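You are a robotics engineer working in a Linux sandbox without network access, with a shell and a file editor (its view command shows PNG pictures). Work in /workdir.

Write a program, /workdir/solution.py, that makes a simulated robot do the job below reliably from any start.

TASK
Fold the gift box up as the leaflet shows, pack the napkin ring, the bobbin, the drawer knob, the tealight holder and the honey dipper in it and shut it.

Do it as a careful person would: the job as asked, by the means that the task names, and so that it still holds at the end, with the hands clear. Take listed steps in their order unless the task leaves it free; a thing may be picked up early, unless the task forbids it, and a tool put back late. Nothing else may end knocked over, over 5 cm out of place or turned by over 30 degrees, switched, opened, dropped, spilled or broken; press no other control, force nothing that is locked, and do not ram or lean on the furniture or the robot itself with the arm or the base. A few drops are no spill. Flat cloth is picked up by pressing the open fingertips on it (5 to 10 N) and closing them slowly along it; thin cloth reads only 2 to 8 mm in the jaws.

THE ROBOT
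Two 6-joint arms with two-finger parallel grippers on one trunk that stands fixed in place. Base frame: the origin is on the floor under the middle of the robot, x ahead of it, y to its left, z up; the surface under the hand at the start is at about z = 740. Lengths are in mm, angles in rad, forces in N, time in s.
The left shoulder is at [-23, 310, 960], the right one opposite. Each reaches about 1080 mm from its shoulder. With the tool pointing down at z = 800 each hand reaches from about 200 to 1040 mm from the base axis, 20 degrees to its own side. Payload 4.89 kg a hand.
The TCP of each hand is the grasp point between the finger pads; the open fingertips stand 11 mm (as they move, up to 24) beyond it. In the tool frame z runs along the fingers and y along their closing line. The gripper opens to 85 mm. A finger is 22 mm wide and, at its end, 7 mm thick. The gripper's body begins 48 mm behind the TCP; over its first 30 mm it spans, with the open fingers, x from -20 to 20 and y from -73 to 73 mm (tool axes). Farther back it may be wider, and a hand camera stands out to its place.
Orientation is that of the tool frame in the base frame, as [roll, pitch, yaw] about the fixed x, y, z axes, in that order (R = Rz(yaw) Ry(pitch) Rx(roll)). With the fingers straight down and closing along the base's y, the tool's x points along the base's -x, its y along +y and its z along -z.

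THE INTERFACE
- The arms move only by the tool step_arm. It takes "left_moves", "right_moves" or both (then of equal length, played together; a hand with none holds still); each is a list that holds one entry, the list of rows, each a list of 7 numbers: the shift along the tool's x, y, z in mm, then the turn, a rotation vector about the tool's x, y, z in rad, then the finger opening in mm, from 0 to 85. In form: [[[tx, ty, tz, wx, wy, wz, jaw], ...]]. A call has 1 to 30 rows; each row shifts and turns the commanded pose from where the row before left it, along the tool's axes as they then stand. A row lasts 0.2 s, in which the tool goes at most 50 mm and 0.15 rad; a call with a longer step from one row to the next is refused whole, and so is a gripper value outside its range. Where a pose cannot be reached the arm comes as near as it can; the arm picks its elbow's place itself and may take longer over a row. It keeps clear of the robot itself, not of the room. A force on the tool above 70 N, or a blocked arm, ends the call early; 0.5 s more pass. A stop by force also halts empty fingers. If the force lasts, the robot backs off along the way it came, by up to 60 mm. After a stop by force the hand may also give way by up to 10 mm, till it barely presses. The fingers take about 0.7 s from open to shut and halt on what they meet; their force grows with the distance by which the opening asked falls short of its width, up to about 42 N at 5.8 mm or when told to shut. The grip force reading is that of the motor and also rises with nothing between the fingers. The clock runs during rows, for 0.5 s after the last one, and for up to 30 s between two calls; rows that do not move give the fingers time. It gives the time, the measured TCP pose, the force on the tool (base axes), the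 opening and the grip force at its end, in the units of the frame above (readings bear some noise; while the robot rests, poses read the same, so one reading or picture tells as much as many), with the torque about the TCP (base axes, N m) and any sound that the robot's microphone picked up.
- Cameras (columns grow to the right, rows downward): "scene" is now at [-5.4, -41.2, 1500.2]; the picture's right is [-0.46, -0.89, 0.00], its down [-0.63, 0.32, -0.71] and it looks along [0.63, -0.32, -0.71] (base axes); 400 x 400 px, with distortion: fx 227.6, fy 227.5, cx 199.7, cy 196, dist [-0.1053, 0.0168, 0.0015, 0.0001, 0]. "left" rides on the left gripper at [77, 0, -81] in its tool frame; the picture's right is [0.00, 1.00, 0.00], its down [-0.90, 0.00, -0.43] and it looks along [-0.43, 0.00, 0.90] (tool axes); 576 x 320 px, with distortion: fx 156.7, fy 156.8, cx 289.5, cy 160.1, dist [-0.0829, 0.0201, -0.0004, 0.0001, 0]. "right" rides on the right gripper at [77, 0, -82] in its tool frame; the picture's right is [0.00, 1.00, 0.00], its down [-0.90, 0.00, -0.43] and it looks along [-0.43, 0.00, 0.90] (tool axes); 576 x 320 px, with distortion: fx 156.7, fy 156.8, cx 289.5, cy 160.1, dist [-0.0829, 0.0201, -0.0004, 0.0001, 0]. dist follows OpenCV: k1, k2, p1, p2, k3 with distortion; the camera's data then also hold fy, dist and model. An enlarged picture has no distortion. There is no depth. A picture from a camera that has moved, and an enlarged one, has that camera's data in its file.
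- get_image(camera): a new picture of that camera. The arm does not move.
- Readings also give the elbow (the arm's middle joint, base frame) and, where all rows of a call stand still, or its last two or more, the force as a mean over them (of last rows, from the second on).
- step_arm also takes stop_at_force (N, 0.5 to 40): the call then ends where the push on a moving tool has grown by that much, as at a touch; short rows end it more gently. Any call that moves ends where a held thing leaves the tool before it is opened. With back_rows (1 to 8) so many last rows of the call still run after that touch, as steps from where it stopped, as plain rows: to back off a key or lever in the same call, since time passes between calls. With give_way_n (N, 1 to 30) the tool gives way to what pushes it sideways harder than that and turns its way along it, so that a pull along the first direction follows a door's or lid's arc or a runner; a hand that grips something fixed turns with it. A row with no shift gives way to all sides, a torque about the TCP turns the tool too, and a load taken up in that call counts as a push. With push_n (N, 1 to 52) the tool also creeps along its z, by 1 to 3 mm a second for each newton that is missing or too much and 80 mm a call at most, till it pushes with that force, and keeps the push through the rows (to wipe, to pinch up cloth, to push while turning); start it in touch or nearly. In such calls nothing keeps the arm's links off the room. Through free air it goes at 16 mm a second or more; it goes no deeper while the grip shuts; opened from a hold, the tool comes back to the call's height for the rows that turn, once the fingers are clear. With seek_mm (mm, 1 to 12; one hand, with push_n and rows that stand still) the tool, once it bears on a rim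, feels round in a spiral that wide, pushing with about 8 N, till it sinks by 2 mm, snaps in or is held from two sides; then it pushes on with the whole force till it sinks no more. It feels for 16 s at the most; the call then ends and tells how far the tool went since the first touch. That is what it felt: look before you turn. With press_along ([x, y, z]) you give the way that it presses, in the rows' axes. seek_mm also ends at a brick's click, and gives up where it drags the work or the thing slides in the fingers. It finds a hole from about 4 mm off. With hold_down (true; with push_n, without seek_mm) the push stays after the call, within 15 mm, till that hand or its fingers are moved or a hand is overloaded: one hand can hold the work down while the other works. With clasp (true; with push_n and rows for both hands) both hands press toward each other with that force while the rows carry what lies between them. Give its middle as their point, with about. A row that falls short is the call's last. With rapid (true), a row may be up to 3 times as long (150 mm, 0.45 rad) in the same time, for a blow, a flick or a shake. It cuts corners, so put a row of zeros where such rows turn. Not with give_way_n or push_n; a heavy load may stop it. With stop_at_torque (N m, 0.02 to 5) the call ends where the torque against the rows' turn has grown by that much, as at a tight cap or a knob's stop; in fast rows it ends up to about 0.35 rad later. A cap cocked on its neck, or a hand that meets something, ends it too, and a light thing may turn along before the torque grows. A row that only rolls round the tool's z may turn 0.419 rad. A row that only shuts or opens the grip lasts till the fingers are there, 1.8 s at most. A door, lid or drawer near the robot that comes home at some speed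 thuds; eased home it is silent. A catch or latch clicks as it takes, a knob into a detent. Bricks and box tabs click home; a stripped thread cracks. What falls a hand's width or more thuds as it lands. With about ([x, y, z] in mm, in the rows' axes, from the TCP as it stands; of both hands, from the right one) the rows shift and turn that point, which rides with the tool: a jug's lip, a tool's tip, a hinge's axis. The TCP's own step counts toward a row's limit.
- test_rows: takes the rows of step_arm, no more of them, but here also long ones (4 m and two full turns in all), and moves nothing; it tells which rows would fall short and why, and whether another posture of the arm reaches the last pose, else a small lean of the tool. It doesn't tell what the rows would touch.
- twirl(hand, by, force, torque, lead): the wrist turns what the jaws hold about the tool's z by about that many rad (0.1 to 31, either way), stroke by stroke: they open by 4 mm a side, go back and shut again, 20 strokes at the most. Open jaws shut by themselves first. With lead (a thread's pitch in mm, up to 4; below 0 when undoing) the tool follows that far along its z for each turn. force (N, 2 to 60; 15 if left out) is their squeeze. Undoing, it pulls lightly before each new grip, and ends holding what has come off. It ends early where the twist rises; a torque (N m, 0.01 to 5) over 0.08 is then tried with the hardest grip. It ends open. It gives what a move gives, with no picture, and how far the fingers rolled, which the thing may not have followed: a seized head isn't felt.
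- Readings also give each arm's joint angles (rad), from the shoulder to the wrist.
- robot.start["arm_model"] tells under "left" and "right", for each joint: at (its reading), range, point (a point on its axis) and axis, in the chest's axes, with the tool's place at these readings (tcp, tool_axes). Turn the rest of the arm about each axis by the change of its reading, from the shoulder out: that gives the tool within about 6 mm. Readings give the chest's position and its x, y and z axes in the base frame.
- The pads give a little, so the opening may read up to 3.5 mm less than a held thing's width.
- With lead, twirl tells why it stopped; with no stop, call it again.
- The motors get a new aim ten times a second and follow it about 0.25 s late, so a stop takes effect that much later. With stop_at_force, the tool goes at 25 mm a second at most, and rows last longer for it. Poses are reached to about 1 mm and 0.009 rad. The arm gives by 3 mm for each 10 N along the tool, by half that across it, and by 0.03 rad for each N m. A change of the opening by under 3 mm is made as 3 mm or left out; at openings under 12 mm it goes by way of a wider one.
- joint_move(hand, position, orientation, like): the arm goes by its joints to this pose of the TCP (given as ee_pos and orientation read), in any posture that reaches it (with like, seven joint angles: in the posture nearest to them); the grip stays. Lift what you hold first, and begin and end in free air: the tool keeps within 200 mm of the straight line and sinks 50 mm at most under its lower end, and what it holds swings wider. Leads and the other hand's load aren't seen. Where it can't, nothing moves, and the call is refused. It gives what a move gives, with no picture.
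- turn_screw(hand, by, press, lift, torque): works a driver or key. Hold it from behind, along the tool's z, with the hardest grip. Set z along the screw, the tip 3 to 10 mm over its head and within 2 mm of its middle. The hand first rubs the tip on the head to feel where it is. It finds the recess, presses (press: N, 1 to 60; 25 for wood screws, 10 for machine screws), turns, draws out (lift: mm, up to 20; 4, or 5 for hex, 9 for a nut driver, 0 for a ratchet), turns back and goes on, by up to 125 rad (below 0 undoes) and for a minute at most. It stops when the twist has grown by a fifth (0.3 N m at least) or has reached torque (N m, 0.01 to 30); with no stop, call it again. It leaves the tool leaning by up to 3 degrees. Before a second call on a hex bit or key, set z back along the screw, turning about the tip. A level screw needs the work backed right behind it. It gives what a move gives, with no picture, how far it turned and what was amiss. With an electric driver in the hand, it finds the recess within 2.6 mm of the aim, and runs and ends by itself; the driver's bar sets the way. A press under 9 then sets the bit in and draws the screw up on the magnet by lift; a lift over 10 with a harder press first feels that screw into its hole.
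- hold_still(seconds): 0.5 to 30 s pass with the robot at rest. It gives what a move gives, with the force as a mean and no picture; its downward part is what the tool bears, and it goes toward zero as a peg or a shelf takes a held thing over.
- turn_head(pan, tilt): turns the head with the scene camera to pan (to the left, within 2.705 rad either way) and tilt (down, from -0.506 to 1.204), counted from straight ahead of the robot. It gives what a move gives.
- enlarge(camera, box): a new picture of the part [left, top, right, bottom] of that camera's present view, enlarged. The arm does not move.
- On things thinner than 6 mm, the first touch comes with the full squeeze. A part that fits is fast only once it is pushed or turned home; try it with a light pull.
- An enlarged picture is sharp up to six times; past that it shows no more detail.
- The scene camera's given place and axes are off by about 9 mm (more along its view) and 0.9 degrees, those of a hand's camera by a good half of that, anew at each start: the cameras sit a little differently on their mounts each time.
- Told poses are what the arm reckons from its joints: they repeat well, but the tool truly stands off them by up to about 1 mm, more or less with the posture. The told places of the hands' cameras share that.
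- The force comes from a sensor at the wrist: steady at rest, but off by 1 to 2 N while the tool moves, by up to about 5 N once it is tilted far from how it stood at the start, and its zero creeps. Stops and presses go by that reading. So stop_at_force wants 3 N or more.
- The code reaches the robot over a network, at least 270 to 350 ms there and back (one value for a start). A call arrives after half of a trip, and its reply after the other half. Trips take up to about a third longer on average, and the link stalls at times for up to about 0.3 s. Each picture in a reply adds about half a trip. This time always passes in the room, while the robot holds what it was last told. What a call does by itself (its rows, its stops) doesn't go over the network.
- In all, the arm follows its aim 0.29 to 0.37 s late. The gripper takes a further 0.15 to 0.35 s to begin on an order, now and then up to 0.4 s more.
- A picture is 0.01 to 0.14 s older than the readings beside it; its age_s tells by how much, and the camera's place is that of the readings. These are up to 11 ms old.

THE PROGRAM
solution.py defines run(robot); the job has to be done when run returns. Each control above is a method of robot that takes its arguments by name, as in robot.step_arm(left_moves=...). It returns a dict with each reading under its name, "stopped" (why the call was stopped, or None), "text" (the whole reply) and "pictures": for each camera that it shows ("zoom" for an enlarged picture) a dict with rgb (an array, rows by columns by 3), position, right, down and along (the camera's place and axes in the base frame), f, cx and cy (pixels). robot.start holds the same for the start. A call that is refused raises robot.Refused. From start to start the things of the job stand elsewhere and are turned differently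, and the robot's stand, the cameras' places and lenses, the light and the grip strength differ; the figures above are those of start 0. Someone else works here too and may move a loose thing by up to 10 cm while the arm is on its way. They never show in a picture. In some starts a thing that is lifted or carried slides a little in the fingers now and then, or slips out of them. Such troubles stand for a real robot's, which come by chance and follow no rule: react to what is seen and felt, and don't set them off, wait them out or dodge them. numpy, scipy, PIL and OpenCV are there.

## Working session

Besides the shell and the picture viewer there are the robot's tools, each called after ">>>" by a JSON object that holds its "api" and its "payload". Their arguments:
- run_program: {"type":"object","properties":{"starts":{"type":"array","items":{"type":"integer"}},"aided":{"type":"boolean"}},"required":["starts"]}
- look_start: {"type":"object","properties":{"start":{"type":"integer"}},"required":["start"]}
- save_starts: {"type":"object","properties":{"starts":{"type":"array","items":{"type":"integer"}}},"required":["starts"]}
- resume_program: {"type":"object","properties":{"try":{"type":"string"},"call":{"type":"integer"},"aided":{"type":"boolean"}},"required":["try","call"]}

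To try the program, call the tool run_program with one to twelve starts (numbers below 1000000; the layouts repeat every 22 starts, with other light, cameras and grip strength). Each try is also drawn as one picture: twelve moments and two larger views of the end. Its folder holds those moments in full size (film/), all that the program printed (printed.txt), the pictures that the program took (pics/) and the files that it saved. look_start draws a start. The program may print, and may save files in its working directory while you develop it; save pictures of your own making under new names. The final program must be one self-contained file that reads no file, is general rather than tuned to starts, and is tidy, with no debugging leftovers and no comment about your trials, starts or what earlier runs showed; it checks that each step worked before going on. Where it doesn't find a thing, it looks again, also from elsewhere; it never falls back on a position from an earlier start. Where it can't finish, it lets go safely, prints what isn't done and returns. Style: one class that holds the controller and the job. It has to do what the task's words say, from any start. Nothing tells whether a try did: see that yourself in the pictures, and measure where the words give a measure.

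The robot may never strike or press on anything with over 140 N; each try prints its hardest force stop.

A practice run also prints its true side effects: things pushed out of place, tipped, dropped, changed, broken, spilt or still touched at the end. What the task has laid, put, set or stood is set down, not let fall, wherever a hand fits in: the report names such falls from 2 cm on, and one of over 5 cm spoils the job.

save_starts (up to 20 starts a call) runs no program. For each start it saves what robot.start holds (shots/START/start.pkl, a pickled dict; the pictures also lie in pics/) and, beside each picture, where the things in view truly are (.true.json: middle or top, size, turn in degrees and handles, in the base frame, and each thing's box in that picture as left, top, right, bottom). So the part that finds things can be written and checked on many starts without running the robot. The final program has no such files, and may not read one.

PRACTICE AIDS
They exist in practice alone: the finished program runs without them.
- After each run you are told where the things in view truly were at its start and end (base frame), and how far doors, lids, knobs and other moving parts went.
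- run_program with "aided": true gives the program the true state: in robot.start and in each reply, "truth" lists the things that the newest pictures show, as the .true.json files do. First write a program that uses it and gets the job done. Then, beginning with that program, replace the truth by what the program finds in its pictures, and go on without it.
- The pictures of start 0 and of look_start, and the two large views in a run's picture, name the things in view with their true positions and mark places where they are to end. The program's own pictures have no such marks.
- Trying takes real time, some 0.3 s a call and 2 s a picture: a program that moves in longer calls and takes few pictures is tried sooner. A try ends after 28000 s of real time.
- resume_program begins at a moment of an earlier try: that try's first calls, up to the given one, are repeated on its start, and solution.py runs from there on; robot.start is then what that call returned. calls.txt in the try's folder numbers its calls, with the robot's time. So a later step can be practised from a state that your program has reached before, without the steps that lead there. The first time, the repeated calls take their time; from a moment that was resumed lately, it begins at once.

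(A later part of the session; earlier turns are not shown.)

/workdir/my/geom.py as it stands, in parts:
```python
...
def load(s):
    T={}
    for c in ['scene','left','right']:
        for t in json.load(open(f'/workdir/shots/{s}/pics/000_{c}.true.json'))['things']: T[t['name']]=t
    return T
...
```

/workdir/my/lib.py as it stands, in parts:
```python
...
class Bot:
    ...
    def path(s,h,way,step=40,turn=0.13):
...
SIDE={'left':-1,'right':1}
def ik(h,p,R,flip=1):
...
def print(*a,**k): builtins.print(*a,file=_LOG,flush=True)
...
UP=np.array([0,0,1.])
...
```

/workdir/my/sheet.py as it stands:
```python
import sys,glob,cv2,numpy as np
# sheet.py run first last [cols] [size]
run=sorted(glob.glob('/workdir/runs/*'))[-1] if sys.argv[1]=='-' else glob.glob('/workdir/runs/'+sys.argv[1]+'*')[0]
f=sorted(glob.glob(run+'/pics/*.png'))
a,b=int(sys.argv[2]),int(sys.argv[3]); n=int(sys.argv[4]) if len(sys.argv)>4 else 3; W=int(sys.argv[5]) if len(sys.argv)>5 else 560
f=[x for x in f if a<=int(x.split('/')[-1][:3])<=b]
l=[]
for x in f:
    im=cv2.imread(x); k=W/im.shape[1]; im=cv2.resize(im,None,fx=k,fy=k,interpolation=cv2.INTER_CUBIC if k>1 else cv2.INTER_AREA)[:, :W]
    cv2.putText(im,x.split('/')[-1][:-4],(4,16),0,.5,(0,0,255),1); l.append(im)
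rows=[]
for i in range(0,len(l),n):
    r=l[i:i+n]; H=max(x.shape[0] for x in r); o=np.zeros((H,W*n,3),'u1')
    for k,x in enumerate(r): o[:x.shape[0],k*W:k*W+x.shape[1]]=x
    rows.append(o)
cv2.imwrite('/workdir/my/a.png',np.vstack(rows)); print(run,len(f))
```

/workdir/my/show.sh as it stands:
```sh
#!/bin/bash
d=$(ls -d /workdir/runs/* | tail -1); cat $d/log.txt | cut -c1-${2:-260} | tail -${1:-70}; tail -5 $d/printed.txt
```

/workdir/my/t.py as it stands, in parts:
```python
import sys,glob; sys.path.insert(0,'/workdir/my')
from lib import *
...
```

```bash
cd /workdir; my/show.sh 80 330; python3 my/sheet.py - 3 300 3 500
```

```text
box [ 571.9 -210.   740. ] 2.1995497350567885
box [ 517.8 -108.2  740. ] -1.6910887963184802
hold L [-106.   585.2  340.3] F [ 0.2  1.2 -0.2] R [-38.6   0.1  26. ] F [ 0.5 -1.3 33.5] box [0.2 0.2 1. ] -2.0 0 {}
  stopped: stopped in row 5 (left hand): the force on the tool changed by as much
z0 -1.9999999999999774
push L [153.3   1.2  24.4] F [21.1 -2.   0.1] R [-39.5   0.2  25.7] F [-1.2 -0.9 41.7] box [-0.8  0.2  1. ] -2.0 0 {}
shift -0.7203889989239869 pre 9.682948751871827
t40 L [142.8   1.5  54.1] F [16.8  0.8  5.5] R [-40.    0.3  25.7] F [-2.2 -1.1 41.1] box [-0.8  0.2  1. ] -1.0 0 {'right side': 38.7}
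rest L [159.3  -0.4  25.9] F [0.1 0.7 0.5] R [-40.    0.3  25.7] F [-2.  -0.7 40.8] box [-0.8  0.2  1. ] -1.0 0 {'right side': 15.2}
t55 L [133.5   0.7  53.2] F [ 8.4 -1.4  3. ] R [-40.2   0.3  25.8] F [-2.1 -0.8 40.9] box [-0.8  0.2  1. ] -1.0 0 {'right side': 55.3}
top L [79.7  0.6 50.8] F [4.  1.7 8.4] R [-40.2   0.3  25.8] F [-1.7 -0.4 40.6] box [-0.8  1.2  1. ] -1.0 0 {'right back ear': -3.9, 'right side': 136.8, 'right front ear': -3.9}
back L [136.9   0.5 105.6] F [ 0.4  0.2 -0.6] R [-40.2   0.3  25.8] F [-2.4 -0.4 40.7] box [-0.8  1.2  1. ] -1.0 0 {'right side': 71.1}
box [ 518.  -107.3  740. ] -1.0
hold L [35.  42.9 28. ] F [-2.2  0.8 20.4] R [ -62.2 -373.7  339.9] F [0.4 0.4 0.1] box [-1.  -0.7  1. ] -1.0 0 {'right side': 71.1}
under L [35.1 42.9 28. ] F [-1.8  0.4 20.3] R [-159.9  -20.3   -1.7] F [ 0.8  1.2 -1.7] box [-1.  -0.7  1. ] -1.0 0 {'right side': 71.1}
top L [36.4 42.4 27.9] F [ 2.1 -1.  18.9] R [-90.4 -20.4  40.3] F [-7.3 -0.8  7.1] box [ 1.  -0.7  1. ] -1.0 0 {'left front ear': -8.7, 'left back ear': -8.7, 'left side': 139.6, 'right side': 71.1}
back L [36.5 42.4 27.9] F [ 1.7 -0.3 18.8] R [-148.6  -20.    94.9] F [ 1.2  1.3 -1.4] box [ 1.  -0.7  1. ] -1.0 0 {'left side': 73.2, 'right side': 71.1}
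box [ 519. -108.  740.] -1.0
hold L [-99.4 586.3 340.7] F [ 0.2 -0.1 -0.5] R [-48.2 199.5  26. ] F [ 0.2 -1.6 18.7] box [0. 0. 2.] -1.0 0 {'left side': 73.2, 'right side': 71.1}
top L [ 65.9 -78.   44.4] F [-0.7 -0.3 -0.3] R [-48.2 199.6  25.9] F [ 0.6 -1.7 21.1] box [0. 0. 2.] -1.0 0 {'left side': 73.2, 'right side': 67.8, 'right front ear': 138.7}
back L [  80.1 -129.   103.5] F [ 0.1  0.7 -0.3] R [-48.2 199.6  25.9] F [ 0.9 -1.6 20.7] box [0. 0. 2.] -1.0 0 {'left side': 73.2, 'right side': 67.0, 'right front ear': 72.1}
           ~~~~~~~~~~~~^^
Refused: it found no way there; nothing moved
/workdir/runs/024_start15 4
```

```bash
cd /workdir; cat > my/coll.py <<'EOF'
import sys,re; sys.path.insert(0,'/workdir/my')
from lib import *
from builtins import print
D=pickle.load(open('/workdir/runs/014_start15/coll.pkl','rb'))
import collections
print(len(D)); print(collections.Counter(re.sub(r'[-\d.]+','#',d['text']) for d in D).most_common(8))
print(D[3])
EOF
python3 my/coll.py; python3 - <<'EOF'
import pickle
d=pickle.load(open('/workdir/shots/0/start.pkl','rb')); print(d.keys()); print(d['arm_model']['left'])
import numpy as np
for s in range(22):
    d=pickle.load(open(f'/workdir/shots/{s}/start.pkl','rb')); print(s,d['chest position'],d['chest axes'][0],d['head pan, tilt'],d['pictures']['scene']['position'],d['left_ee_pos'],d['right_ee_pos'])
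EOF
```

```text
488
[('left hand would fall short: row # (row #: the arm would meet the other arm; short by # mm and # rad; no clear posture reaches the last pose from here; it does with the tool turned by [#, #, #] rad about the base axes)', 218), ('every row is in reach', 155), ('left hand would fall short: row # (row #: joint # at its end (# is at the shoulder); short by # mm and # rad; no clear posture reaches the last pose from here; it does with the tool turned by [#, #, #] rad about the base axes)', 39), ('left hand would fall short: row # (row #: the arm would meet the other arm; short by # mm and # rad; no clear posture reaches the last pose from here)', 39), ('left hand would fall short: row # (row #: joint # at its end (# is at the shoulder); short by # mm and # rad; another posture of the arm reaches the last pose)', 29), ('left hand would fall short: row # (row #: the arm would meet the other arm; short by # mm and # rad; another posture of the arm reaches the last pose)', 6), ('left hand would fall short: row # (row #: joint # at its end (# is at the shoulder); short by # mm and # rad; no clear posture reaches the last pose from here)', 2)]
{'L': (array([583.3, 329. , 951.5]), array([[ 0.1,  0.9,  0.4],
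       [ 0.9,  0.1, -0.5],
       [-0.5,  0.4, -0.8]])), 'R': (array([599.6,   0.2, 930.2]), array([[ 1. , -0.3,  0.1],
       [-0.3, -0.9,  0.2],
       [ 0.1, -0.2, -1. ]])), 'ql': [-0.368, 0.056, 0.0, 2.231, 2.477, 0.96, -1.909], 'qr': [0.421, 0.438, 0.0, 1.667, 2.309, 1.45, -2.431], 'jl': 0, 'jr': 0, 't': array([ 538.8, -116.6,  928.7]), 'text': 'every row is in reach'}
dict_keys(['stopped', 'text', 'time_s', 'left_ee_pos', 'left_orientation', 'left_wrist_force', 'left_wrist_torque', 'left_opening', 'left_finger_force', 'left_joint angles', 'left_elbow', 'right_ee_pos', 'right_orientation', 'right_wrist_force', 'right_wrist_torque', 'right_opening', 'right_finger_force', 'right_joint angles', 'right_elbow', 'chest position', 'chest axes', 'head pan, tilt', 'pictures', 'arm_model'])
{'at': [0.64333, 0.33057, 0.0, 1.52612, 1.85686, 1.57045, 0.64438], 'range': [[-2.96706, 2.96706], [-1.65806, 1.95477], [0.0, 0.0], [0.03491, 2.86234], [-1.15192, 4.76475], [-2.96706, 2.96706], [-3.05433, 3.05433]], 'point': [[60.0, 420.0, 0.0], [-22.8, 309.6, 0.0], [-22.8, 309.6, 0.0], [166.2, 331.7, 402.0], [467.1, 106.1, 291.5], [390.9, 4.5, 291.5], [471.0, -55.6, 191.5]], 'axis': [[0.0, 0.0, -1.0], [0.5998, 0.8002, 0.0], [0.0, 0.0, 0.0], [0.5998, 0.8002, 0.0], [-0.5998, -0.8002, 0.0], [0.8002, -0.5998, 0.0002], [0.0001, 0.0004, 1.0]], 'slides': [False, False, False, False, False, False, False], 'tcp': [470.9, -55.6, 49.4], 'tool_axes': [[-1.0, -0.0011, 0.0001], [-0.0011, 1.0, -0.0004], [-0.0001, -0.0004, -1.0]]}
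0 [0.1, 0.0, 960.0] [1.0, 0.0004, 0.0] [-0.473, 0.784] [  -5.4  -41.2 1500.2] [470.8, -55.4, 1009.5] [534.6, -582.0, 1018.4]
1 [-0.2, 0.2, 960.0] [1.0, 0.0, 0.0] [0.473, 0.686] [-1.2000e+00  4.3600e+01  1.5093e+03] [504.2, 548.6, 1002.6] [629.6, -60.9, 993.3]
2 [-0.1, -0.1, 960.0] [1.0, 0.0, 0.0] [0.55, 0.627] [  -2.5   51.2 1515. ] [497.7, 515.6, 1017.5] [560.0, -17.4, 992.8]
3 [0.1, -0.1, 959.9] [1.0, 0.0, 0.0] [0.229, 0.726] [   5.    21.1 1505.4] [628.2, 464.9, 995.7] [559.5, -27.7, 997.6]
4 [0.2, -0.1, 960.0] [1.0, 0.0, 0.0] [-0.351, 0.705] [   2.8  -32.4 1507.5] [467.1, -80.0, 1062.4] [436.2, -658.2, 1034.1]
5 [0.2, 0.0, 960.1] [1.0, 0.0, 0.0] [0.257, 0.745] [   3.5   23.4 1503.7] [539.6, 526.3, 987.1] [559.8, -22.9, 1050.7]
6 [0.1, 0.2, 960.1] [1.0, 0.0, 0.0] [0.211, 0.693] [   6.9   19.9 1508.5] [655.8, 407.3, 1013.8] [549.1, -111.5, 1015.1]
7 [0.1, 0.1, 959.9] [1.0, 0.0, 0.0] [0.075, 0.682] [   9.3    7.2 1509.6] [529.4, 357.3, 993.3] [559.1, -40.5, 973.0]
8 [-0.1, 0.2, 960.1] [1.0, 0.0, 0.0] [0.342, 0.752] [9.000e-01 3.080e+01 1.503e+03] [470.7, 370.3, 1013.6] [549.0, -110.7, 989.5]
9 [-0.1, 0.2, 960.0] [1.0, 0.0004, 0.0] [-0.421, 0.785] [  -3.6  -36.9 1500. ] [466.9, -83.3, 1008.4] [445.3, -554.0, 1017.1]
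10 [-0.1, -0.0, 960.1] [1.0, 0.0, 0.0] [0.407, 0.735] [-6.0000e-01  3.6800e+01  1.5046e+03] [503.9, 459.8, 1016.4] [557.1, -59.1, 994.1]
11 [0.0, 0.2, 960.0] [1.0, 0.0, 0.0] [0.419, 0.723] [-4.0000e-01  3.8000e+01  1.5059e+03] [466.1, 372.4, 993.2] [559.9, -24.9, 1069.8]
12 [0.3, -0.0, 960.0] [1.0, 0.0, 0.0] [0.295, 0.583] [   9.3   28.9 1519.4] [516.6, 353.1, 1035.7] [549.3, -109.0, 1063.8]
13 [0.2, -0.0, 960.0] [1.0, 0.0, 0.0] [0.319, 0.695] [   4.2   29.9 1508.5] [529.1, 469.7, 1028.1] [560.0, -13.6, 995.5]
14 [-0.0, -0.0, 960.0] [1.0, 0.0, 0.0] [0.405, 0.757] [  -1.6   36.2 1502.5] [434.3, 424.7, 1034.0] [595.3, 5.4, 1010.4]
15 [-0.1, -0.1, 960.1] [1.0, 0.0004, 0.0] [-0.401, 0.742] [-7.0000e-01 -3.6200e+01  1.5039e+03] [559.3, -24.9, 1074.9] [403.3, -555.5, 992.8]
16 [-0.2, 0.2, 960.1] [1.0, 0.0, 0.0] [0.211, 0.684] [   7.3   19.9 1509.4] [610.2, 364.1, 989.8] [543.6, -137.4, 1007.6]
17 [0.0, 0.0, 959.8] [1.0, 0.0, 0.0] [0.487, 0.848] [  -9.4   40.6 1494.5] [577.7, 436.8, 1073.4] [560.0, -18.9, 982.6]
18 [-0.1, 0.0, 960.1] [1.0, 0.0, 0.0] [0.356, 0.78] [-1.0000e+00  3.1500e+01  1.5004e+03] [553.0, 389.8, 1010.4] [555.8, -71.3, 1030.2]
19 [0.2, 0.0, 960.1] [1.0, 0.0004, 0.0] [-0.363, 0.887] [  -7.2  -29.9 1491.1] [559.4, -30.3, 989.8] [494.2, -608.1, 1000.7]
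20 [-0.0, -0.2, 959.9] [1.0, 0.0, 0.0] [0.162, 0.719] [   6.5   15.1 1506.1] [464.3, 407.9, 998.1] [558.8, -42.5, 1044.5]
21 [0.1, 0.0, 960.1] [1.0, 0.0, 0.0] [0.168, 0.768] [   4.1   15.1 1501.6] [609.5, 508.0, 1033.9] [553.5, -87.8, 1006.7]
```

View /workdir/runs/024_start15/film.png

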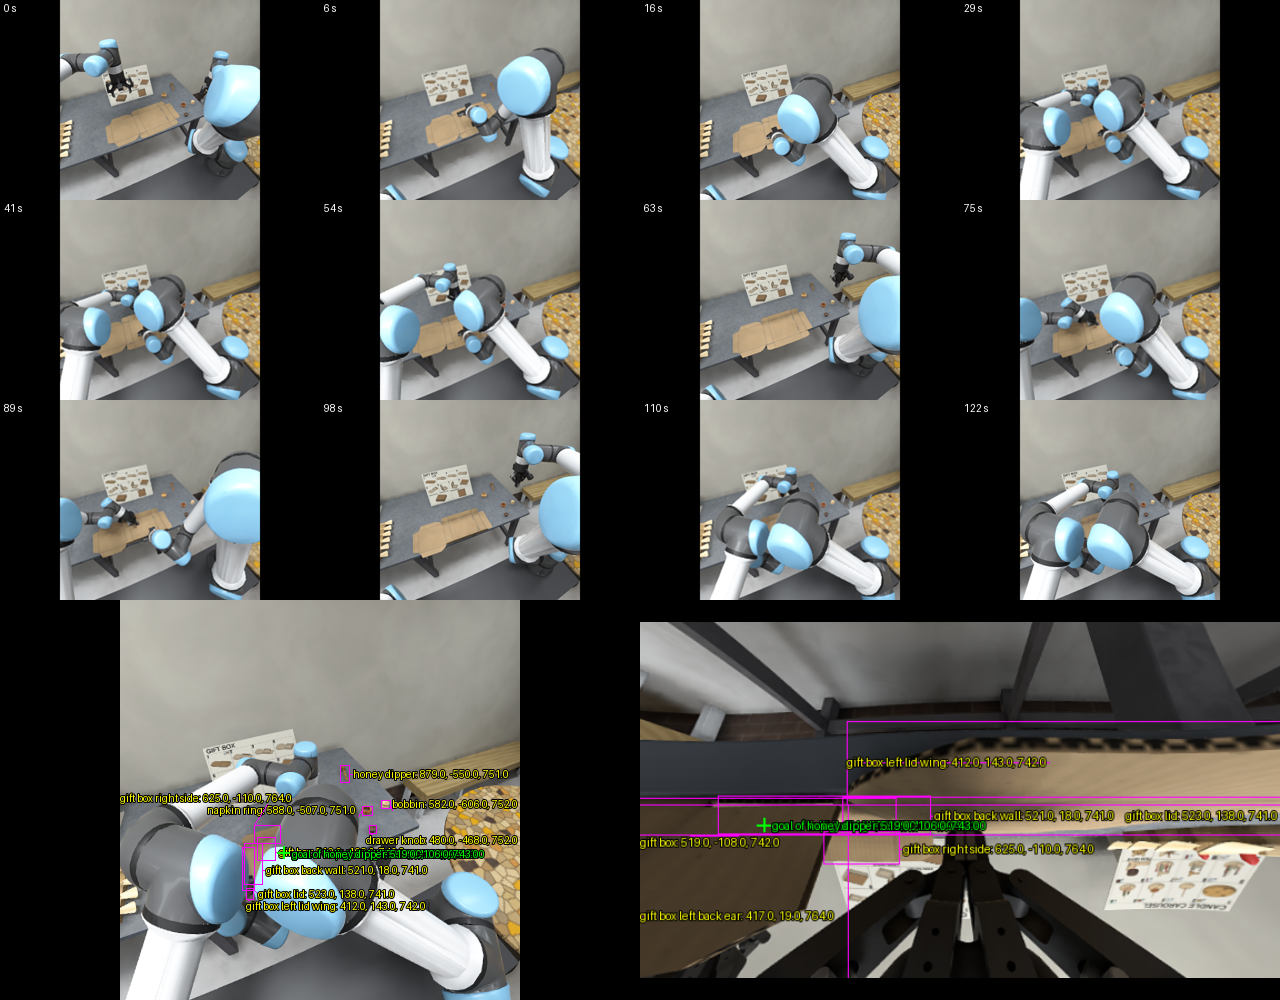

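```bash
cd /workdir; cat >> my/lib.py <<'EOF'
def joints_at(h,q):
    """Key points of an arm and the tool's axes."""
    s=SIDE[h]; psi=s*q[0]; u=np.array([np.cos(psi),np.sin(psi),0]); a=s*np.array([-u[1],u[0],0])
    S=np.array([60,-420*s,960.]); d1=np.sin(q[1])*u+np.cos(q[1])*UP; d2=np.sin(q[1]+q[2])*u+np.cos(q[1]+q[2])*UP
    t=q[3]-q[1]-q[2]; n=np.cos(t)*u+np.sin(t)*UP; m=np.sin(t)*u-np.cos(t)*UP
    z=np.cos(q[4])*a+np.sin(q[4])*m
    w=np.cross(z,-n); x=-n*np.cos(q[5])+s*w*np.sin(q[5])
    E=S+7*a+425*d1; F=E+392*d2; V=F+127*a; W=V+100*n
    return dict(S=S,S2=S+138*a,E2=E+131*a,E=E,F=F,V=V,W=W,T=W+242*z,R=np.c_[x,np.cross(z,x),z],a=a,n=n)
EOF
cat > my/coll.py <<'EOF'
import sys,re; sys.path.insert(0,'/workdir/my')
from lib import *
from builtins import print
D=pickle.load(open('/workdir/runs/014_start15/coll.pkl','rb'))
six=lambda q:np.delete(q,2)
for d in D[::60]:
    for h,k,q in(('left','L','ql'),('right','R','qr')):
        K=joints_at(h,six(d[q])); print(h,K['T']-d[k][0],np.abs(K['R']-d[k][1]).max().round(3))
S=[]
for d in D:
    if 'other arm' not in d['text'] : continue
    sh=float(re.search(r'short by ([\d.]+)',d['text'])[1]); p,R=d['L']; t=d['t']; L=np.linalg.norm(t-p)
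    e=t-(t-p)/L*sh; q=ik('left',e,R,np.sign(d['ql'][5]))
    S.append((q,six(d['qr']),d['jl'],d['jr'],sh,L,np.sign(d['ql'][5])))
print(np.array([s[5]-s[4] for s in S]).round()[:60]); print(np.array([s[4]/s[5] for s in S]).round(3)[:30]*100)
pickle.dump(S,open('/workdir/my/S.pkl','wb'))
EOF
python3 my/coll.py
```

```text
left [-0.5  0.2 -0.3] 0.002
right [-0.   0.2  0.1] 0.001
left [-0.   0.  -0.2] 0.002
right [0.3 0.2 0.7] 0.003
left [ 0.  -0.2  0.4] 0.001
right [-0.1  0.3 -0.2] 0.001
left [-0.4  0.4  0.1] 0.002
right [ 0.3  0.1 -0.5] 0.001
left [-0.1 -0.1 -0. ] 0.001
right [-0.5 -0.1  0.2] 0.002
left [-0.1  0.3  0.3] 0.001
right [-0.3  0.6  0.6] 0.001
left [-0.1 -0.1 -0.1] 0.002
right [-0.1  0.3  0.6] 0.002
left [-0.1  0.4 -0.2] 0.001
right [-0.3 -0.1  0.3] 0.001
left [-0.  -0.3 -0.1] 0.0
right [-0.  -0.1 -0.3] 0.002
[371. 425. 320. 312. 338. 323. 329. 320. 359. 358. 325. 338. 322. 333. 333. 404. 324. 321. 299. 407. 281. 296. 306. 295. 311. 298. 307. 324. 318. 291. 293. 334. 316. 307. 435. 327. 326. 331. 345.
 324. 319. 327. 326. 363. 350. 319. 330. 325. 340. 351. 366. 327. 346. 261. 260. 254. 255. 277. 256. 263.]
[17.7  2.5 12.6 22.  21.4 22.2 22.6 22.3 22.   5.5 20.2  1.7 19.9 16.5 12.4 15.6 12.4 27.7 23.1 12.8 31.3 20.  24.2 17.8 24.3 31.6 22.7 13.4  3.6 35. ]
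```

```bash
cd /workdir; ls; ls my; ls runs | tail -8; cat my/lib.py
```

```text
log.txt
my
pics
runs
shots
solution.py
start0
S.pkl
a.png
b.png
coll.py
e1.py
e10.py
e2.py
e3.py
e4.py
e5.py
e6.py
e7.py
e8.py
e9.py
geom.py
hand0.png
hand1.png
hand2.png
hand3.png
j.py
lib.py
map0.png
map1.png
maps.py
mk.sh
mont.py
scene0.png
scene1.png
sheet.py
show.sh
t.py
017_start15
018_start15
019_start15
020_start15
021_start15
022_start15
023_start15
024_start15
import numpy as np, cv2, json, pickle, time
from scipy.spatial.transform import Rotation as Rot
np.set_printoptions(precision=1,suppress=True,linewidth=200)
def unit(v):
    v=np.array(v,float); return v/np.linalg.norm(v)
def rv(v): return Rot.from_rotvec(v).as_matrix()
def Rz(a): return rv([0,0,a])
rad=np.radians
def frame(z,y=None,x=None):
    z=unit(z)
    if y is not None:
        y=np.array(y,float); y=unit(y-z*(y@z)); x=np.cross(y,z)
    else:
        x=np.array(x,float); x=unit(x-z*(x@z)); y=np.cross(z,x)
    return np.c_[x,y,z]
DOWN=frame([0,0,-1],[0,1,0])
class Bot:
    strict=True
    def __init__(s,robot):
        s.robot=robot; s.r=robot.start; s.cmd={}; s.jaw={}; s.truth={}
        for h in('left','right'):
            s.cmd[h]=s.pose(h); s.jaw[h]=float(np.clip(round(s.r[h+'_opening']),0,85))
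        s.note(s.r)
    def note(s,r):
        if 'left_ee_pos' in r: s.r=r
        for t in r.get('truth') or []: s.truth[t['name']]=t
        return r
    def pose(s,h):
        return np.array(s.r[h+'_ee_pos'],float),Rot.from_euler('xyz',s.r[h+'_orientation']).as_matrix()
    def force(s,h): return np.array(s.r[h+'_wrist_force'])
    def path(s,h,way,step=40,turn=0.13):
        p,R=s.cmd[h]; j=s.jaw[h]; out=[]
        for w in way:
            p2=p if w[0] is None else np.array(w[0],float); R2=R if len(w)<2 or w[1] is None else w[1]
            j2=j if len(w)<3 or w[2] is None else w[2]
            d=Rot.from_matrix(R.T@R2).as_rotvec()
            n=max(1,int(np.ceil(max(np.linalg.norm(p2-p)/step,np.linalg.norm(d)/turn)-1e-6)))
            for i in range(1,n+1): out.append((p+(p2-p)*i/n,R@rv(d*i/n),j2))
            p,R,j=p2,R2,j2
        return out
    def go(s,left=None,right=None,step=40,turn=0.13,**kw):
        P={h:s.path(h,w,step,turn) for h,w in(('left',left),('right',right)) if w}
        n=max(len(v) for v in P.values())
        for v in P.values(): v+=[v[-1]]*(n-len(v))
        for k in range(0,n,30):
            a={}
            for h,v in P.items():
                rows=[]; p,R=s.cmd[h]
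                for p2,R2,j in v[k:k+30]:
                    rows.append([float(x) for x in [*(R.T@(p2-p)),*Rot.from_matrix(R.T@R2).as_rotvec(),j]]); p,R=p2,R2
                s.cmd[h]=(p,R); s.jaw[h]=j; a[h+'_moves']=[rows]
            r=s.note(s.robot.step_arm(**a,**kw))
            short=[l for l in r['text'].split('\n') if 'out of reach' in l or 'fall short' in l or 'fell short' in l]
            if short:
                print('  SHORT',short)
                for h in P: s.cmd[h]=s.pose(h)
                if s.strict: raise RuntimeError(short[0])
                break
            if r['stopped']:
                print('  stopped:',r['stopped'][:70])
                for h in P: s.cmd[h]=s.pose(h)
                break
        return r
    def one(s,h,way,**kw): return s.go(**{h:way},**kw)
    def jm(s,h,p,R,like=None):
        a=dict(hand=h,position=[float(x) for x in p],orientation=[float(x) for x in Rot.from_matrix(R).as_euler('xyz')])
        if like is not None: a['like']=[float(x) for x in like]
        r=s.note(s.robot.joint_move(**a)); s.cmd[h]=(np.array(p,float),R); return r
    def err(s,h):
        p,R=s.pose(h); q,S=s.cmd[h]
        return p-q,np.degrees(Rot.from_matrix(R@S.T).as_rotvec())
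    def pic(s,c): return s.note(s.robot.get_image(camera=c))['pictures'][c]
    def zoom(s,c,box): return s.note(s.robot.enlarge(camera=c,box=[int(x) for x in np.clip(box,0,[400,400]*2 if c=='scene' else [576,320]*2)]))['pictures']['zoom']
    def angles(s): return {n[9:]:t['now'] for n,t in s.truth.items() if 'now' in t}
    def box(s):
        T=s.truth; c=np.array(T['gift box']['centre']); a=rad(T['gift box']['yaw']); c[2]=740
        return c,Rz(a)
def project(c,P):
    P=np.atleast_2d(P)-c['position']; x=P@c['right']; y=P@c['down']; z=P@c['along']; x=x/z; y=y/z
    if 'dist' in c:
        k1,k2,p1,p2,k3=c['dist']; r=x*x+y*y; g=1+r*(k1+r*(k2+r*k3))
        x,y=x*g+2*p1*x*y+p2*(r+2*x*x),y*g+p1*(r+2*y*y)+2*p2*x*y
    return np.c_[c['f']*x+c['cx'],c.get('fy',c['f'])*y+c['cy']],z
def ortho(c,o,R,xr,yr,res,z=0):
    X,Y=np.meshgrid(np.arange(xr[0],xr[1],res),np.arange(yr[0],yr[1],res))
    P=np.c_[X.ravel(),Y.ravel(),np.full(X.size,z)]@R.T+o
    uv,d=project(c,P); uv[d<=0]=-10
    return cv2.remap(c['rgb'],uv[:,0].reshape(X.shape).astype('f4'),uv[:,1].reshape(X.shape).astype('f4'),cv2.INTER_CUBIC)
def loadpic(path):
    c=json.load(open(path.replace('.png','.json'))); c={k:np.array(v) if isinstance(v,list) else v for k,v in c.items()}
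    c['rgb']=cv2.imread(path)[:,:,::-1].copy(); return c
LO=np.array([-2.967,-1.658,0.035,-1.152,-2.967,-3.054]); HI=np.array([2.967,1.955,2.862,4.765,2.967,3.054])
SIDE={'left':-1,'right':1}
def ik(h,p,R,flip=1):
    s=SIDE[h]; z=R[:,2]; W=np.array(p,float)-242*z-[60,-420*s,960]
    r=np.hypot(W[0],W[1])
    if r<140: return None
    psi=np.arctan2(W[1],W[0])-np.arcsin(134*s/r)
    u=np.array([np.cos(psi),np.sin(psi),0]); a=np.array([-u[1],u[0],0])
    n=flip*unit(np.cross(z,a)); V=W-100*n; X,Z=V@u,V[2]
    c=(X*X+Z*Z-425**2-392**2)/(2*425*392)
    if abs(c)>1: return None
    q3=np.arccos(c); q2=np.arctan2(X,Z)-np.arctan2(392*np.sin(q3),425+392*c)
    q4=q2+q3+np.arctan2(n[2],n@u); q4=(q4+1.3)%(2*np.pi)-1.3
    q5=flip*np.arccos(np.clip(s*z@a,-1,1))
    q6=s*np.arctan2(n@R[:,1],-n@R[:,0])
    return np.array([s*psi,q2,q3,q4,q5,q6])
def extra(r):
    return [l for l in r['text'].split('\n') if not l.startswith(('left_','right_','chest','head','time_s','left joints','right joints'))]
def st(b,h,tag=''):
    p,R=b.pose(h); e=b.err(h)
    print(tag,h,'t',b.r['time_s'],'p',p,'err',e[0],e[1],'F',b.force(h),'jaw',b.r[h+'_opening'],b.r[h+'_finger_force'],*extra(b.r))
def tiplen(j): return float(np.interp(j,[0,20,40,60,72,85],[23.8,24.1,22.7,18.9,15.5,10.8]))
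def ang(b,*names):
    a=b.angles(); return {k:v for k,v in a.items() if (k in names if names else abs(v)>1)}
def shot(b,P,half=40,cam='scene'):
    c=b.cams[cam] if hasattr(b,'cams') and cam in b.cams else b.robot.start['pictures'][cam]
    u=project(c,P)[0][0]; return b.zoom(cam,[u[0]-half,u[1]-half,u[0]+half,u[1]+half])
_LOG=open('log.txt','w')
import builtins
def print(*a,**k): builtins.print(*a,file=_LOG,flush=True)
def extra(r):
    return [l[:220] for l in r['text'].split('\n') if not l.startswith(('left_','right_','chest','head','time_s','left joints','right joints','stopped in'))]
def both(b,tag,c,B):
    o=[tag]
    for h in('left','right'): o+=[h[0].upper(),B.T@(b.pose(h)[0]-c),'F',B.T@b.force(h)]
    t=b.truth['gift box']
    print(*o,'box',B.T@(t['centre']-c),t['yaw'],t['tilt'],ang(b),*extra(b.r))
def lean(B,az,tilt,spin=0):
    """Tool leaning by tilt, its body toward azimuth az (box frame); at spin 0 the camera is on the upper side."""
    d=B@[np.cos(rad(az)),np.sin(rad(az)),0]
    z=-np.cos(rad(tilt))*np.array([0,0,1])-np.sin(rad(tilt))*d
    x=np.sin(rad(tilt))*np.array([0,0,1])-np.cos(rad(tilt))*d
    return frame(z,x=x)@Rz(rad(spin))
def tcp(tip,R,j=0):
    """TCP for the fingertips' middle over tip[:2] with their lowest corner at tip[2]."""
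    low=11*abs(R[2,0])+(7+j/2)*abs(R[2,1])
    return np.array(tip,float)+[0,0,low]-R[:,2]*tiplen(j)

UP=np.array([0,0,1.])
def feasible(h,p,R):
    q=ik(h,p,R)
    return q is not None and np.all(q>LO+.03) and np.all(q<HI-.03)
def anchored(A,o,phi,j,sgn,press=0):
    """Pose with the inner fingertip's back edge at A, the jaws opening toward o, the outer finger raised by phi."""
    f=rad(phi); c=np.cos(f)*o+np.sin(f)*UP; z=np.sin(f)*o-np.cos(f)*UP
    p=A+c*(j/2+7)-z*tiplen(j)+UP*max(0,-7*np.sin(f))
    give=press*(0.3*np.cos(f)*-z+0.15*np.sin(f)*c)
    return p-give,frame(z,y=sgn*c),j
def rep(b,h,tag,c,B,*names):
    t=b.truth['gift box']
    print(tag,'t',b.r['time_s'],'F',B.T@b.force(h),'jaw',b.r[h+'_opening'],b.r[h+'_finger_force'],'box',B.T@(t['centre']-c),t['yaw'],t['tilt'],ang(b,*names),*extra(b.r))
def peek(b,h,P,half=30):
    p,R=b.pose(h); c0=b.robot.start['pictures'][h]
    if not hasattr(b,'mount'): b.mount={}
    if h not in b.mount:
        p0=np.array(b.robot.start[h+'_ee_pos']); R0=Rot.from_euler('xyz',b.robot.start[h+'_orientation']).as_matrix()
        b.mount[h]=(R0.T@(c0['position']-p0),*[R0.T@c0[k] for k in('right','down','along')])
    m=b.mount[h]; c=dict(c0,position=p+R@m[0],right=R@m[1],down=R@m[2],along=R@m[3])
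    u=project(c,P)[0][0]; return b.zoom(h,[u[0]-half*1.5,u[1]-half,u[0]+half*1.5,u[1]+half])
def press(b,h,R,force,**kw):
    r=b.one(h,[(None,)]*4,push_n=force,press_along=[float(x) for x in R.T@[0,0,-1]],**kw); return r
def hold(b,h,P,R,force=30,high=80):
    b.one(h,[(tcp(P+high*UP,R),R,0),(tcp(P+5*UP,R),)])
    press(b,h,R,force,hold_down=True); b.cmd[h]=b.pose(h)
def sync(b,h):
    b.one(h,[(None,)],stop_at_force=40) if 0 else None
PIV={'left side':(-96.5,0,[]),'right side':(96.5,0,[]),'back wall':(0,101.7,[]),'front wall':(0,-101.7,[]),
     'lid':(0,149.6,['back wall']),'lid flap':(0,342.6,['back wall','lid']),'left lid wing':(-92,246.5,['back wall','lid']),'right lid wing':(92,246.5,['back wall','lid']),
     'wall top':(0,-149.5,['front wall']),'inner wall':(0,-156.2,['front wall','wall top'])}
def truebox(b,flat=('back wall','lid')):
    r=b.note(b.robot.get_image(camera='scene')); b.cams={'scene':r['pictures']['scene']}
    T={t['name']:t for t in r['truth']}; P=[];Q=[]
    g=T.get('gift box') or b.truth['gift box']
    P.append((0,0)); Q.append(g['centre'][:2])
    for n,(x,y,need) in PIV.items():
        if 'gift box '+n in T and all(k in flat for k in need): P.append((x,y)); Q.append(T['gift box '+n]['pivot'][:2])
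    P=np.array(P,float);Q=np.array(Q,float); a=rad(g['yaw'])
    if len(P)>=3:
        p=P-P.mean(0);q=Q-Q.mean(0); a=np.arctan2((p[:,0]*q[:,1]-p[:,1]*q[:,0]).sum(),(p*q).sum())
    B=Rz(a); c=np.r_[Q.mean(0)-B[:2,:2]@P.mean(0),740]
    return c,B
def tipat(P,R,n,j=0):
    """TCP that puts the middle of the closed tips' end over P, drawn back along n so that the foremost corner lies in the plane through P."""
    return P-R[:,2]*23.8-n*(11*abs(n@R[:,0])+7*abs(n@R[:,1]))
def spun(h,p,R):
    o=[S for S in (R,R@Rz(np.pi)) if feasible(h,p,S)]
    return min(o,key=lambda S:abs(ik(h,p,S)[5]))
def joints_at(h,q):
    """Key points of an arm and the tool's axes."""
    s=SIDE[h]; psi=s*q[0]; u=np.array([np.cos(psi),np.sin(psi),0]); a=s*np.array([-u[1],u[0],0])
    S=np.array([60,-420*s,960.]); d1=np.sin(q[1])*u+np.cos(q[1])*UP; d2=np.sin(q[1]+q[2])*u+np.cos(q[1]+q[2])*UP
    t=q[3]-q[1]-q[2]; n=np.cos(t)*u+np.sin(t)*UP; m=np.sin(t)*u-np.cos(t)*UP
    z=np.cos(q[4])*a+np.sin(q[4])*m
    w=np.cross(z,-n); x=-n*np.cos(q[5])+s*w*np.sin(q[5])
    E=S+7*a+425*d1; F=E+392*d2; V=F+127*a; W=V+100*n
    return dict(S=S,S2=S+138*a,E2=E+131*a,E=E,F=F,V=V,W=W,T=W+242*z,R=np.c_[x,np.cross(z,x),z],a=a,n=n)
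```

```bash
cd /workdir; cat my/e9.py; cat my/coll.py; cat my/geom.py; cat my/sheet.py; cat my/show.sh; cat my/mk.sh
```

```text
class J:
    def __init__(s,robot):
        s.b=Bot(robot); s.robot=robot
    def fix(s,**k): s.c,s.B=truebox(s.b,**k); print('box',s.c,np.degrees(np.arctan2(s.B[1,0],s.B[0,0])))
    def W(s,x,y,z): return s.c+s.B@[x,y,z]
    def S(s,t): both(s.b,t,s.c,s.B)
    def travel(s,h,p,R,j=0,z=900):
        b=s.b; q,Q=b.cmd[h]
        if q[2]<z: b.one(h,[([q[0],q[1],z],)]); b.cmd[h]=b.pose(h)
        b.jm(h,[p[0],p[1],max(p[2],z)],R)
        b.one(h,[(p,R,j)])
    def hold(s,h,x,y,az,tilt,force=30):
        b=s.b; R=lean(s.B,az,tilt,180); p=tcp(s.W(x,y,8),R)
        s.travel(h,p,R); press(b,h,R,force,hold_down=True); b.cmd[h]=b.pose(h); s.S('hold')
    def park(s,h):
        b=s.b; q,Q=b.cmd[h]
        if q[2]<900: b.one(h,[([q[0],q[1],900],)])
        b.jm(h,[430,480,1080] if h=='left' else [450,-480,1080],DOWN)
    def lift(s,h,H,o,w,top,r=36,pre=7,edge=23):
        b=s.b; R=frame(-UP,x=o); R=spun(h,H+o*w+UP*24,R)
        at=lambda x,z:H+o*(x+11)+UP*(z+23.8)
        s.travel(h,at(w+6,3),R); b.one(h,[(at(w+6,-6),)],step=1.5,stop_at_force=3)
        z0=b.pose(h)[0][2]-23.8-H[2]-0.6; print('z0',z0)
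        b.one(h,[(at(w+6,z0),),(at(w-pre,z0),)],step=3)
        pre+=(edge-b.force(h)@o)/2.0
        b.one(h,[(at(w-pre,z0),)],step=2); s.S('push')
        x=(b.pose(h)[0]-H)@o-11+2; H=H+o*(x-w); pre=pre+x-w; print('shift',x-w,'pre',pre)
        b.one(h,[(at((w-pre)*np.cos(rad(t)),z0+(w-pre*.7)*np.sin(rad(t))),) for t in (2,4,7,10,13,16,19,22,26,30,35,40)],step=20); s.S('t40')
        assert b.force(h)@o>5
        b.one(h,[(at(w*.77+3,w*.55),),(at(w+4,w*.3),),(at(w+4,1),)],step=10); s.S('rest')
        b.one(h,[(at(w*np.cos(rad(t))-5,w*(np.sin(rad(t))-.3)),) for t in (19,25,31,37,43,49,55)],step=4); s.S('t55')
        face=lambda t:at(r*np.cos(rad(t))+1.5*np.sin(rad(t)),r*np.sin(rad(t))-1.5*np.cos(rad(t)))
        b.one(h,[(at(w*.3,r*.85),)]+[(face(t),) for t in [*range(90,top,10),top]],step=5); s.S('top')
        b.one(h,[(face(t),) for t in range(top-10,50,-10)]+[(at(w*.6,80),)],step=10); s.S('back')
    def under(s,h,H,o,w,top,r=38):
        b=s.b; az=np.degrees(np.arctan2(o@s.B[:,1],o@s.B[:,0])); R=lean(s.B,az,35,180)
        at=lambda x,z:H+o*x+UP*z-R[:,2]*23.8+R[:,0]*11
        s.travel(h,at(w+16,-16),R); b.one(h,[(at(w-8,-16),)],step=5); s.S('under')
        def face(t):
            e=o*np.cos(rad(t))+UP*np.sin(rad(t)); n=-o*np.sin(rad(t))+UP*np.cos(rad(t))
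            if t<150: return H+e*r-n*1.5-R[:,2]*23.8+R[:,0]*11
            return H+e*r-n*1.5-R[:,2]*23.8+R[:,0]*11*max(-1,1-(t-120)/10)
        b.one(h,[(face(t),) for t in [*range(0,top,10),top]],step=6); s.S('top')
        b.one(h,[(face(t),) for t in range(top-10,50,-10)]+[(at(w*.6,80),)],step=10); s.S('back')
    def ear(s,h,sx,sy,top,r=38):
        b=s.b; B=s.B; H=s.W(sx*100,sy*98,20); e0=sy*B[:,1]; n0=-sx*B[:,0]
        R=spun(h,H+UP*24,frame(-UP,x=B[:,1]))
        def face(t,gap=0):
            e=e0*np.cos(rad(t))+n0*np.sin(rad(t)); n=n0*np.cos(rad(t))-e0*np.sin(rad(t))
            corner=11*np.sign(n@R[:,0])*R[:,0]*min(1,abs(n@R[:,0])*3)+12*np.sign(n@R[:,1])*R[:,1]*min(1,abs(n@R[:,1])*3)
            return H+e*r-n*(1.5+gap)-corner+UP*23.8
        s.travel(h,face(0,25),R,z=840)
        b.one(h,[(face(t),) for t in [*range(0,top,10),top]],step=7); s.S('top')
        b.one(h,[(face(t),) for t in range(top-10,50,-15)],step=12); b.one(h,[(b.cmd[h][0]+60*UP,)]); s.S('back')
    def run(s):
        b=s.b; s.fix(); s.park('left')
        RR=lean(s.B,180,50,180); s.travel('right',tcp(s.W(-20,60,8),RR),RR)
        dn=list(RR.T@[0,0,-1])
        b.one('right',[(None,)]*4,push_n=12,press_along=dn)
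        b.one('right',[(b.cmd['right'][0]+[-60,120,0],)],step=8,push_n=12,press_along=dn); b.cmd['right']=b.pose('right')
        b.one('right',[(b.cmd['right'][0]+[0,0,30],)]); s.fix()
        s.hold('right',-20,0,180,50,40); s.lift('left',s.W(96.5,0,1.5),s.B[:,0],48.5,148)
        s.park('left'); s.park('right'); s.fix()
        s.hold('left',30,30,70,35,20); s.under('right',s.W(-96.5,-20,1.5),-s.B[:,0],48.5,148)
        s.park('right'); s.park('left'); s.fix(); shot(b,s.c,60)
        s.hold('right',-30,200,180,50,20)
        s.ear('left',1,-1,145); s.ear('left',-1,-1,145)
        s.park('left'); s.park('right'); s.fix(); shot(b,s.c,60)
        s.hold('right',-10,-150,180,50,20)
        s.ear('left',1,1,155); s.ear('left',-1,1,155)
        s.park('left'); s.park('right'); s.fix(); shot(b,s.c,60)
        s.hold('right',-15,40,180,45,40)
        s.lift('left',s.W(10,-152,1.5),-s.B[:,1],51,160,r=38)
        s.park('left'); shot(b,s.W(0,-100,0),40)
def run(robot): J(robot).run()
import sys,re; sys.path.insert(0,'/workdir/my')
from lib import *
from builtins import print
D=pickle.load(open('/workdir/runs/014_start15/coll.pkl','rb'))
six=lambda q:np.delete(q,2)
for d in D[::60]:
    for h,k,q in(('left','L','ql'),('right','R','qr')):
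        K=joints_at(h,six(d[q])); print(h,K['T']-d[k][0],np.abs(K['R']-d[k][1]).max().round(3))
S=[]
for d in D:
    if 'other arm' not in d['text'] : continue
    sh=float(re.search(r'short by ([\d.]+)',d['text'])[1]); p,R=d['L']; t=d['t']; L=np.linalg.norm(t-p)
    e=t-(t-p)/L*sh; q=ik('left',e,R,np.sign(d['ql'][5]))
    S.append((q,six(d['qr']),d['jl'],d['jr'],sh,L,np.sign(d['ql'][5])))
print(np.array([s[5]-s[4] for s in S]).round()[:60]); print(np.array([s[4]/s[5] for s in S]).round(3)[:30]*100)
pickle.dump(S,open('/workdir/my/S.pkl','wb'))
import json,numpy as np,collections
acc=collections.defaultdict(list)
def load(s):
    T={}
    for c in ['scene','left','right']:
        for t in json.load(open(f'/workdir/shots/{s}/pics/000_{c}.true.json'))['things']: T[t['name']]=t
    return T
if __name__=='__main__':
  for s in range(22):
    T=load(s)
    c=np.array(T['gift box']['centre']); a=np.radians(T['gift box']['yaw'])
    if 'gift box lid' in T:
        d=np.array(T['gift box lid']['centre'])-c; a=np.arctan2(-d[0],d[1])
    R=np.array([[np.cos(a),-np.sin(a),0],[np.sin(a),np.cos(a),0],[0,0,1]])
    c[2]=740
    for n,t in T.items():
        if 'pivot' in t:
            acc[n].append(np.r_[R.T@(t['centre']-c),R.T@(t['pivot']-c),R.T@t['axis'],R.T@(t['handles'][0]-c) if 'handles' in t else [0,0,0],t['shut_open']])
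  np.set_printoptions(precision=1,suppress=True,linewidth=200)
  for n,v in acc.items():
    m=np.mean(v,0); print(f'{n:28s}',len(v),'centre',m[:3],'pivot',m[3:6],'axis',m[6:9],'handle',m[9:12],m[12:], 'sd',np.std(v,0)[:6].max().round(1))
import sys,glob,cv2,numpy as np
# sheet.py run first last [cols] [size]
run=sorted(glob.glob('/workdir/runs/*'))[-1] if sys.argv[1]=='-' else glob.glob('/workdir/runs/'+sys.argv[1]+'*')[0]
f=sorted(glob.glob(run+'/pics/*.png'))
a,b=int(sys.argv[2]),int(sys.argv[3]); n=int(sys.argv[4]) if len(sys.argv)>4 else 3; W=int(sys.argv[5]) if len(sys.argv)>5 else 560
f=[x for x in f if a<=int(x.split('/')[-1][:3])<=b]
l=[]
for x in f:
    im=cv2.imread(x); k=W/im.shape[1]; im=cv2.resize(im,None,fx=k,fy=k,interpolation=cv2.INTER_CUBIC if k>1 else cv2.INTER_AREA)[:, :W]
    cv2.putText(im,x.split('/')[-1][:-4],(4,16),0,.5,(0,0,255),1); l.append(im)
rows=[]
for i in range(0,len(l),n):
    r=l[i:i+n]; H=max(x.shape[0] for x in r); o=np.zeros((H,W*n,3),'u1')
    for k,x in enumerate(r): o[:x.shape[0],k*W:k*W+x.shape[1]]=x
    rows.append(o)
cv2.imwrite('/workdir/my/a.png',np.vstack(rows)); print(run,len(f))
#!/bin/bash
d=$(ls -d /workdir/runs/* | tail -1); cat $d/log.txt | cut -c1-${2:-260} | tail -${1:-70}; tail -5 $d/printed.txt
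#!/bin/bash
cat /workdir/my/lib.py "$@" > /workdir/solution.py
```

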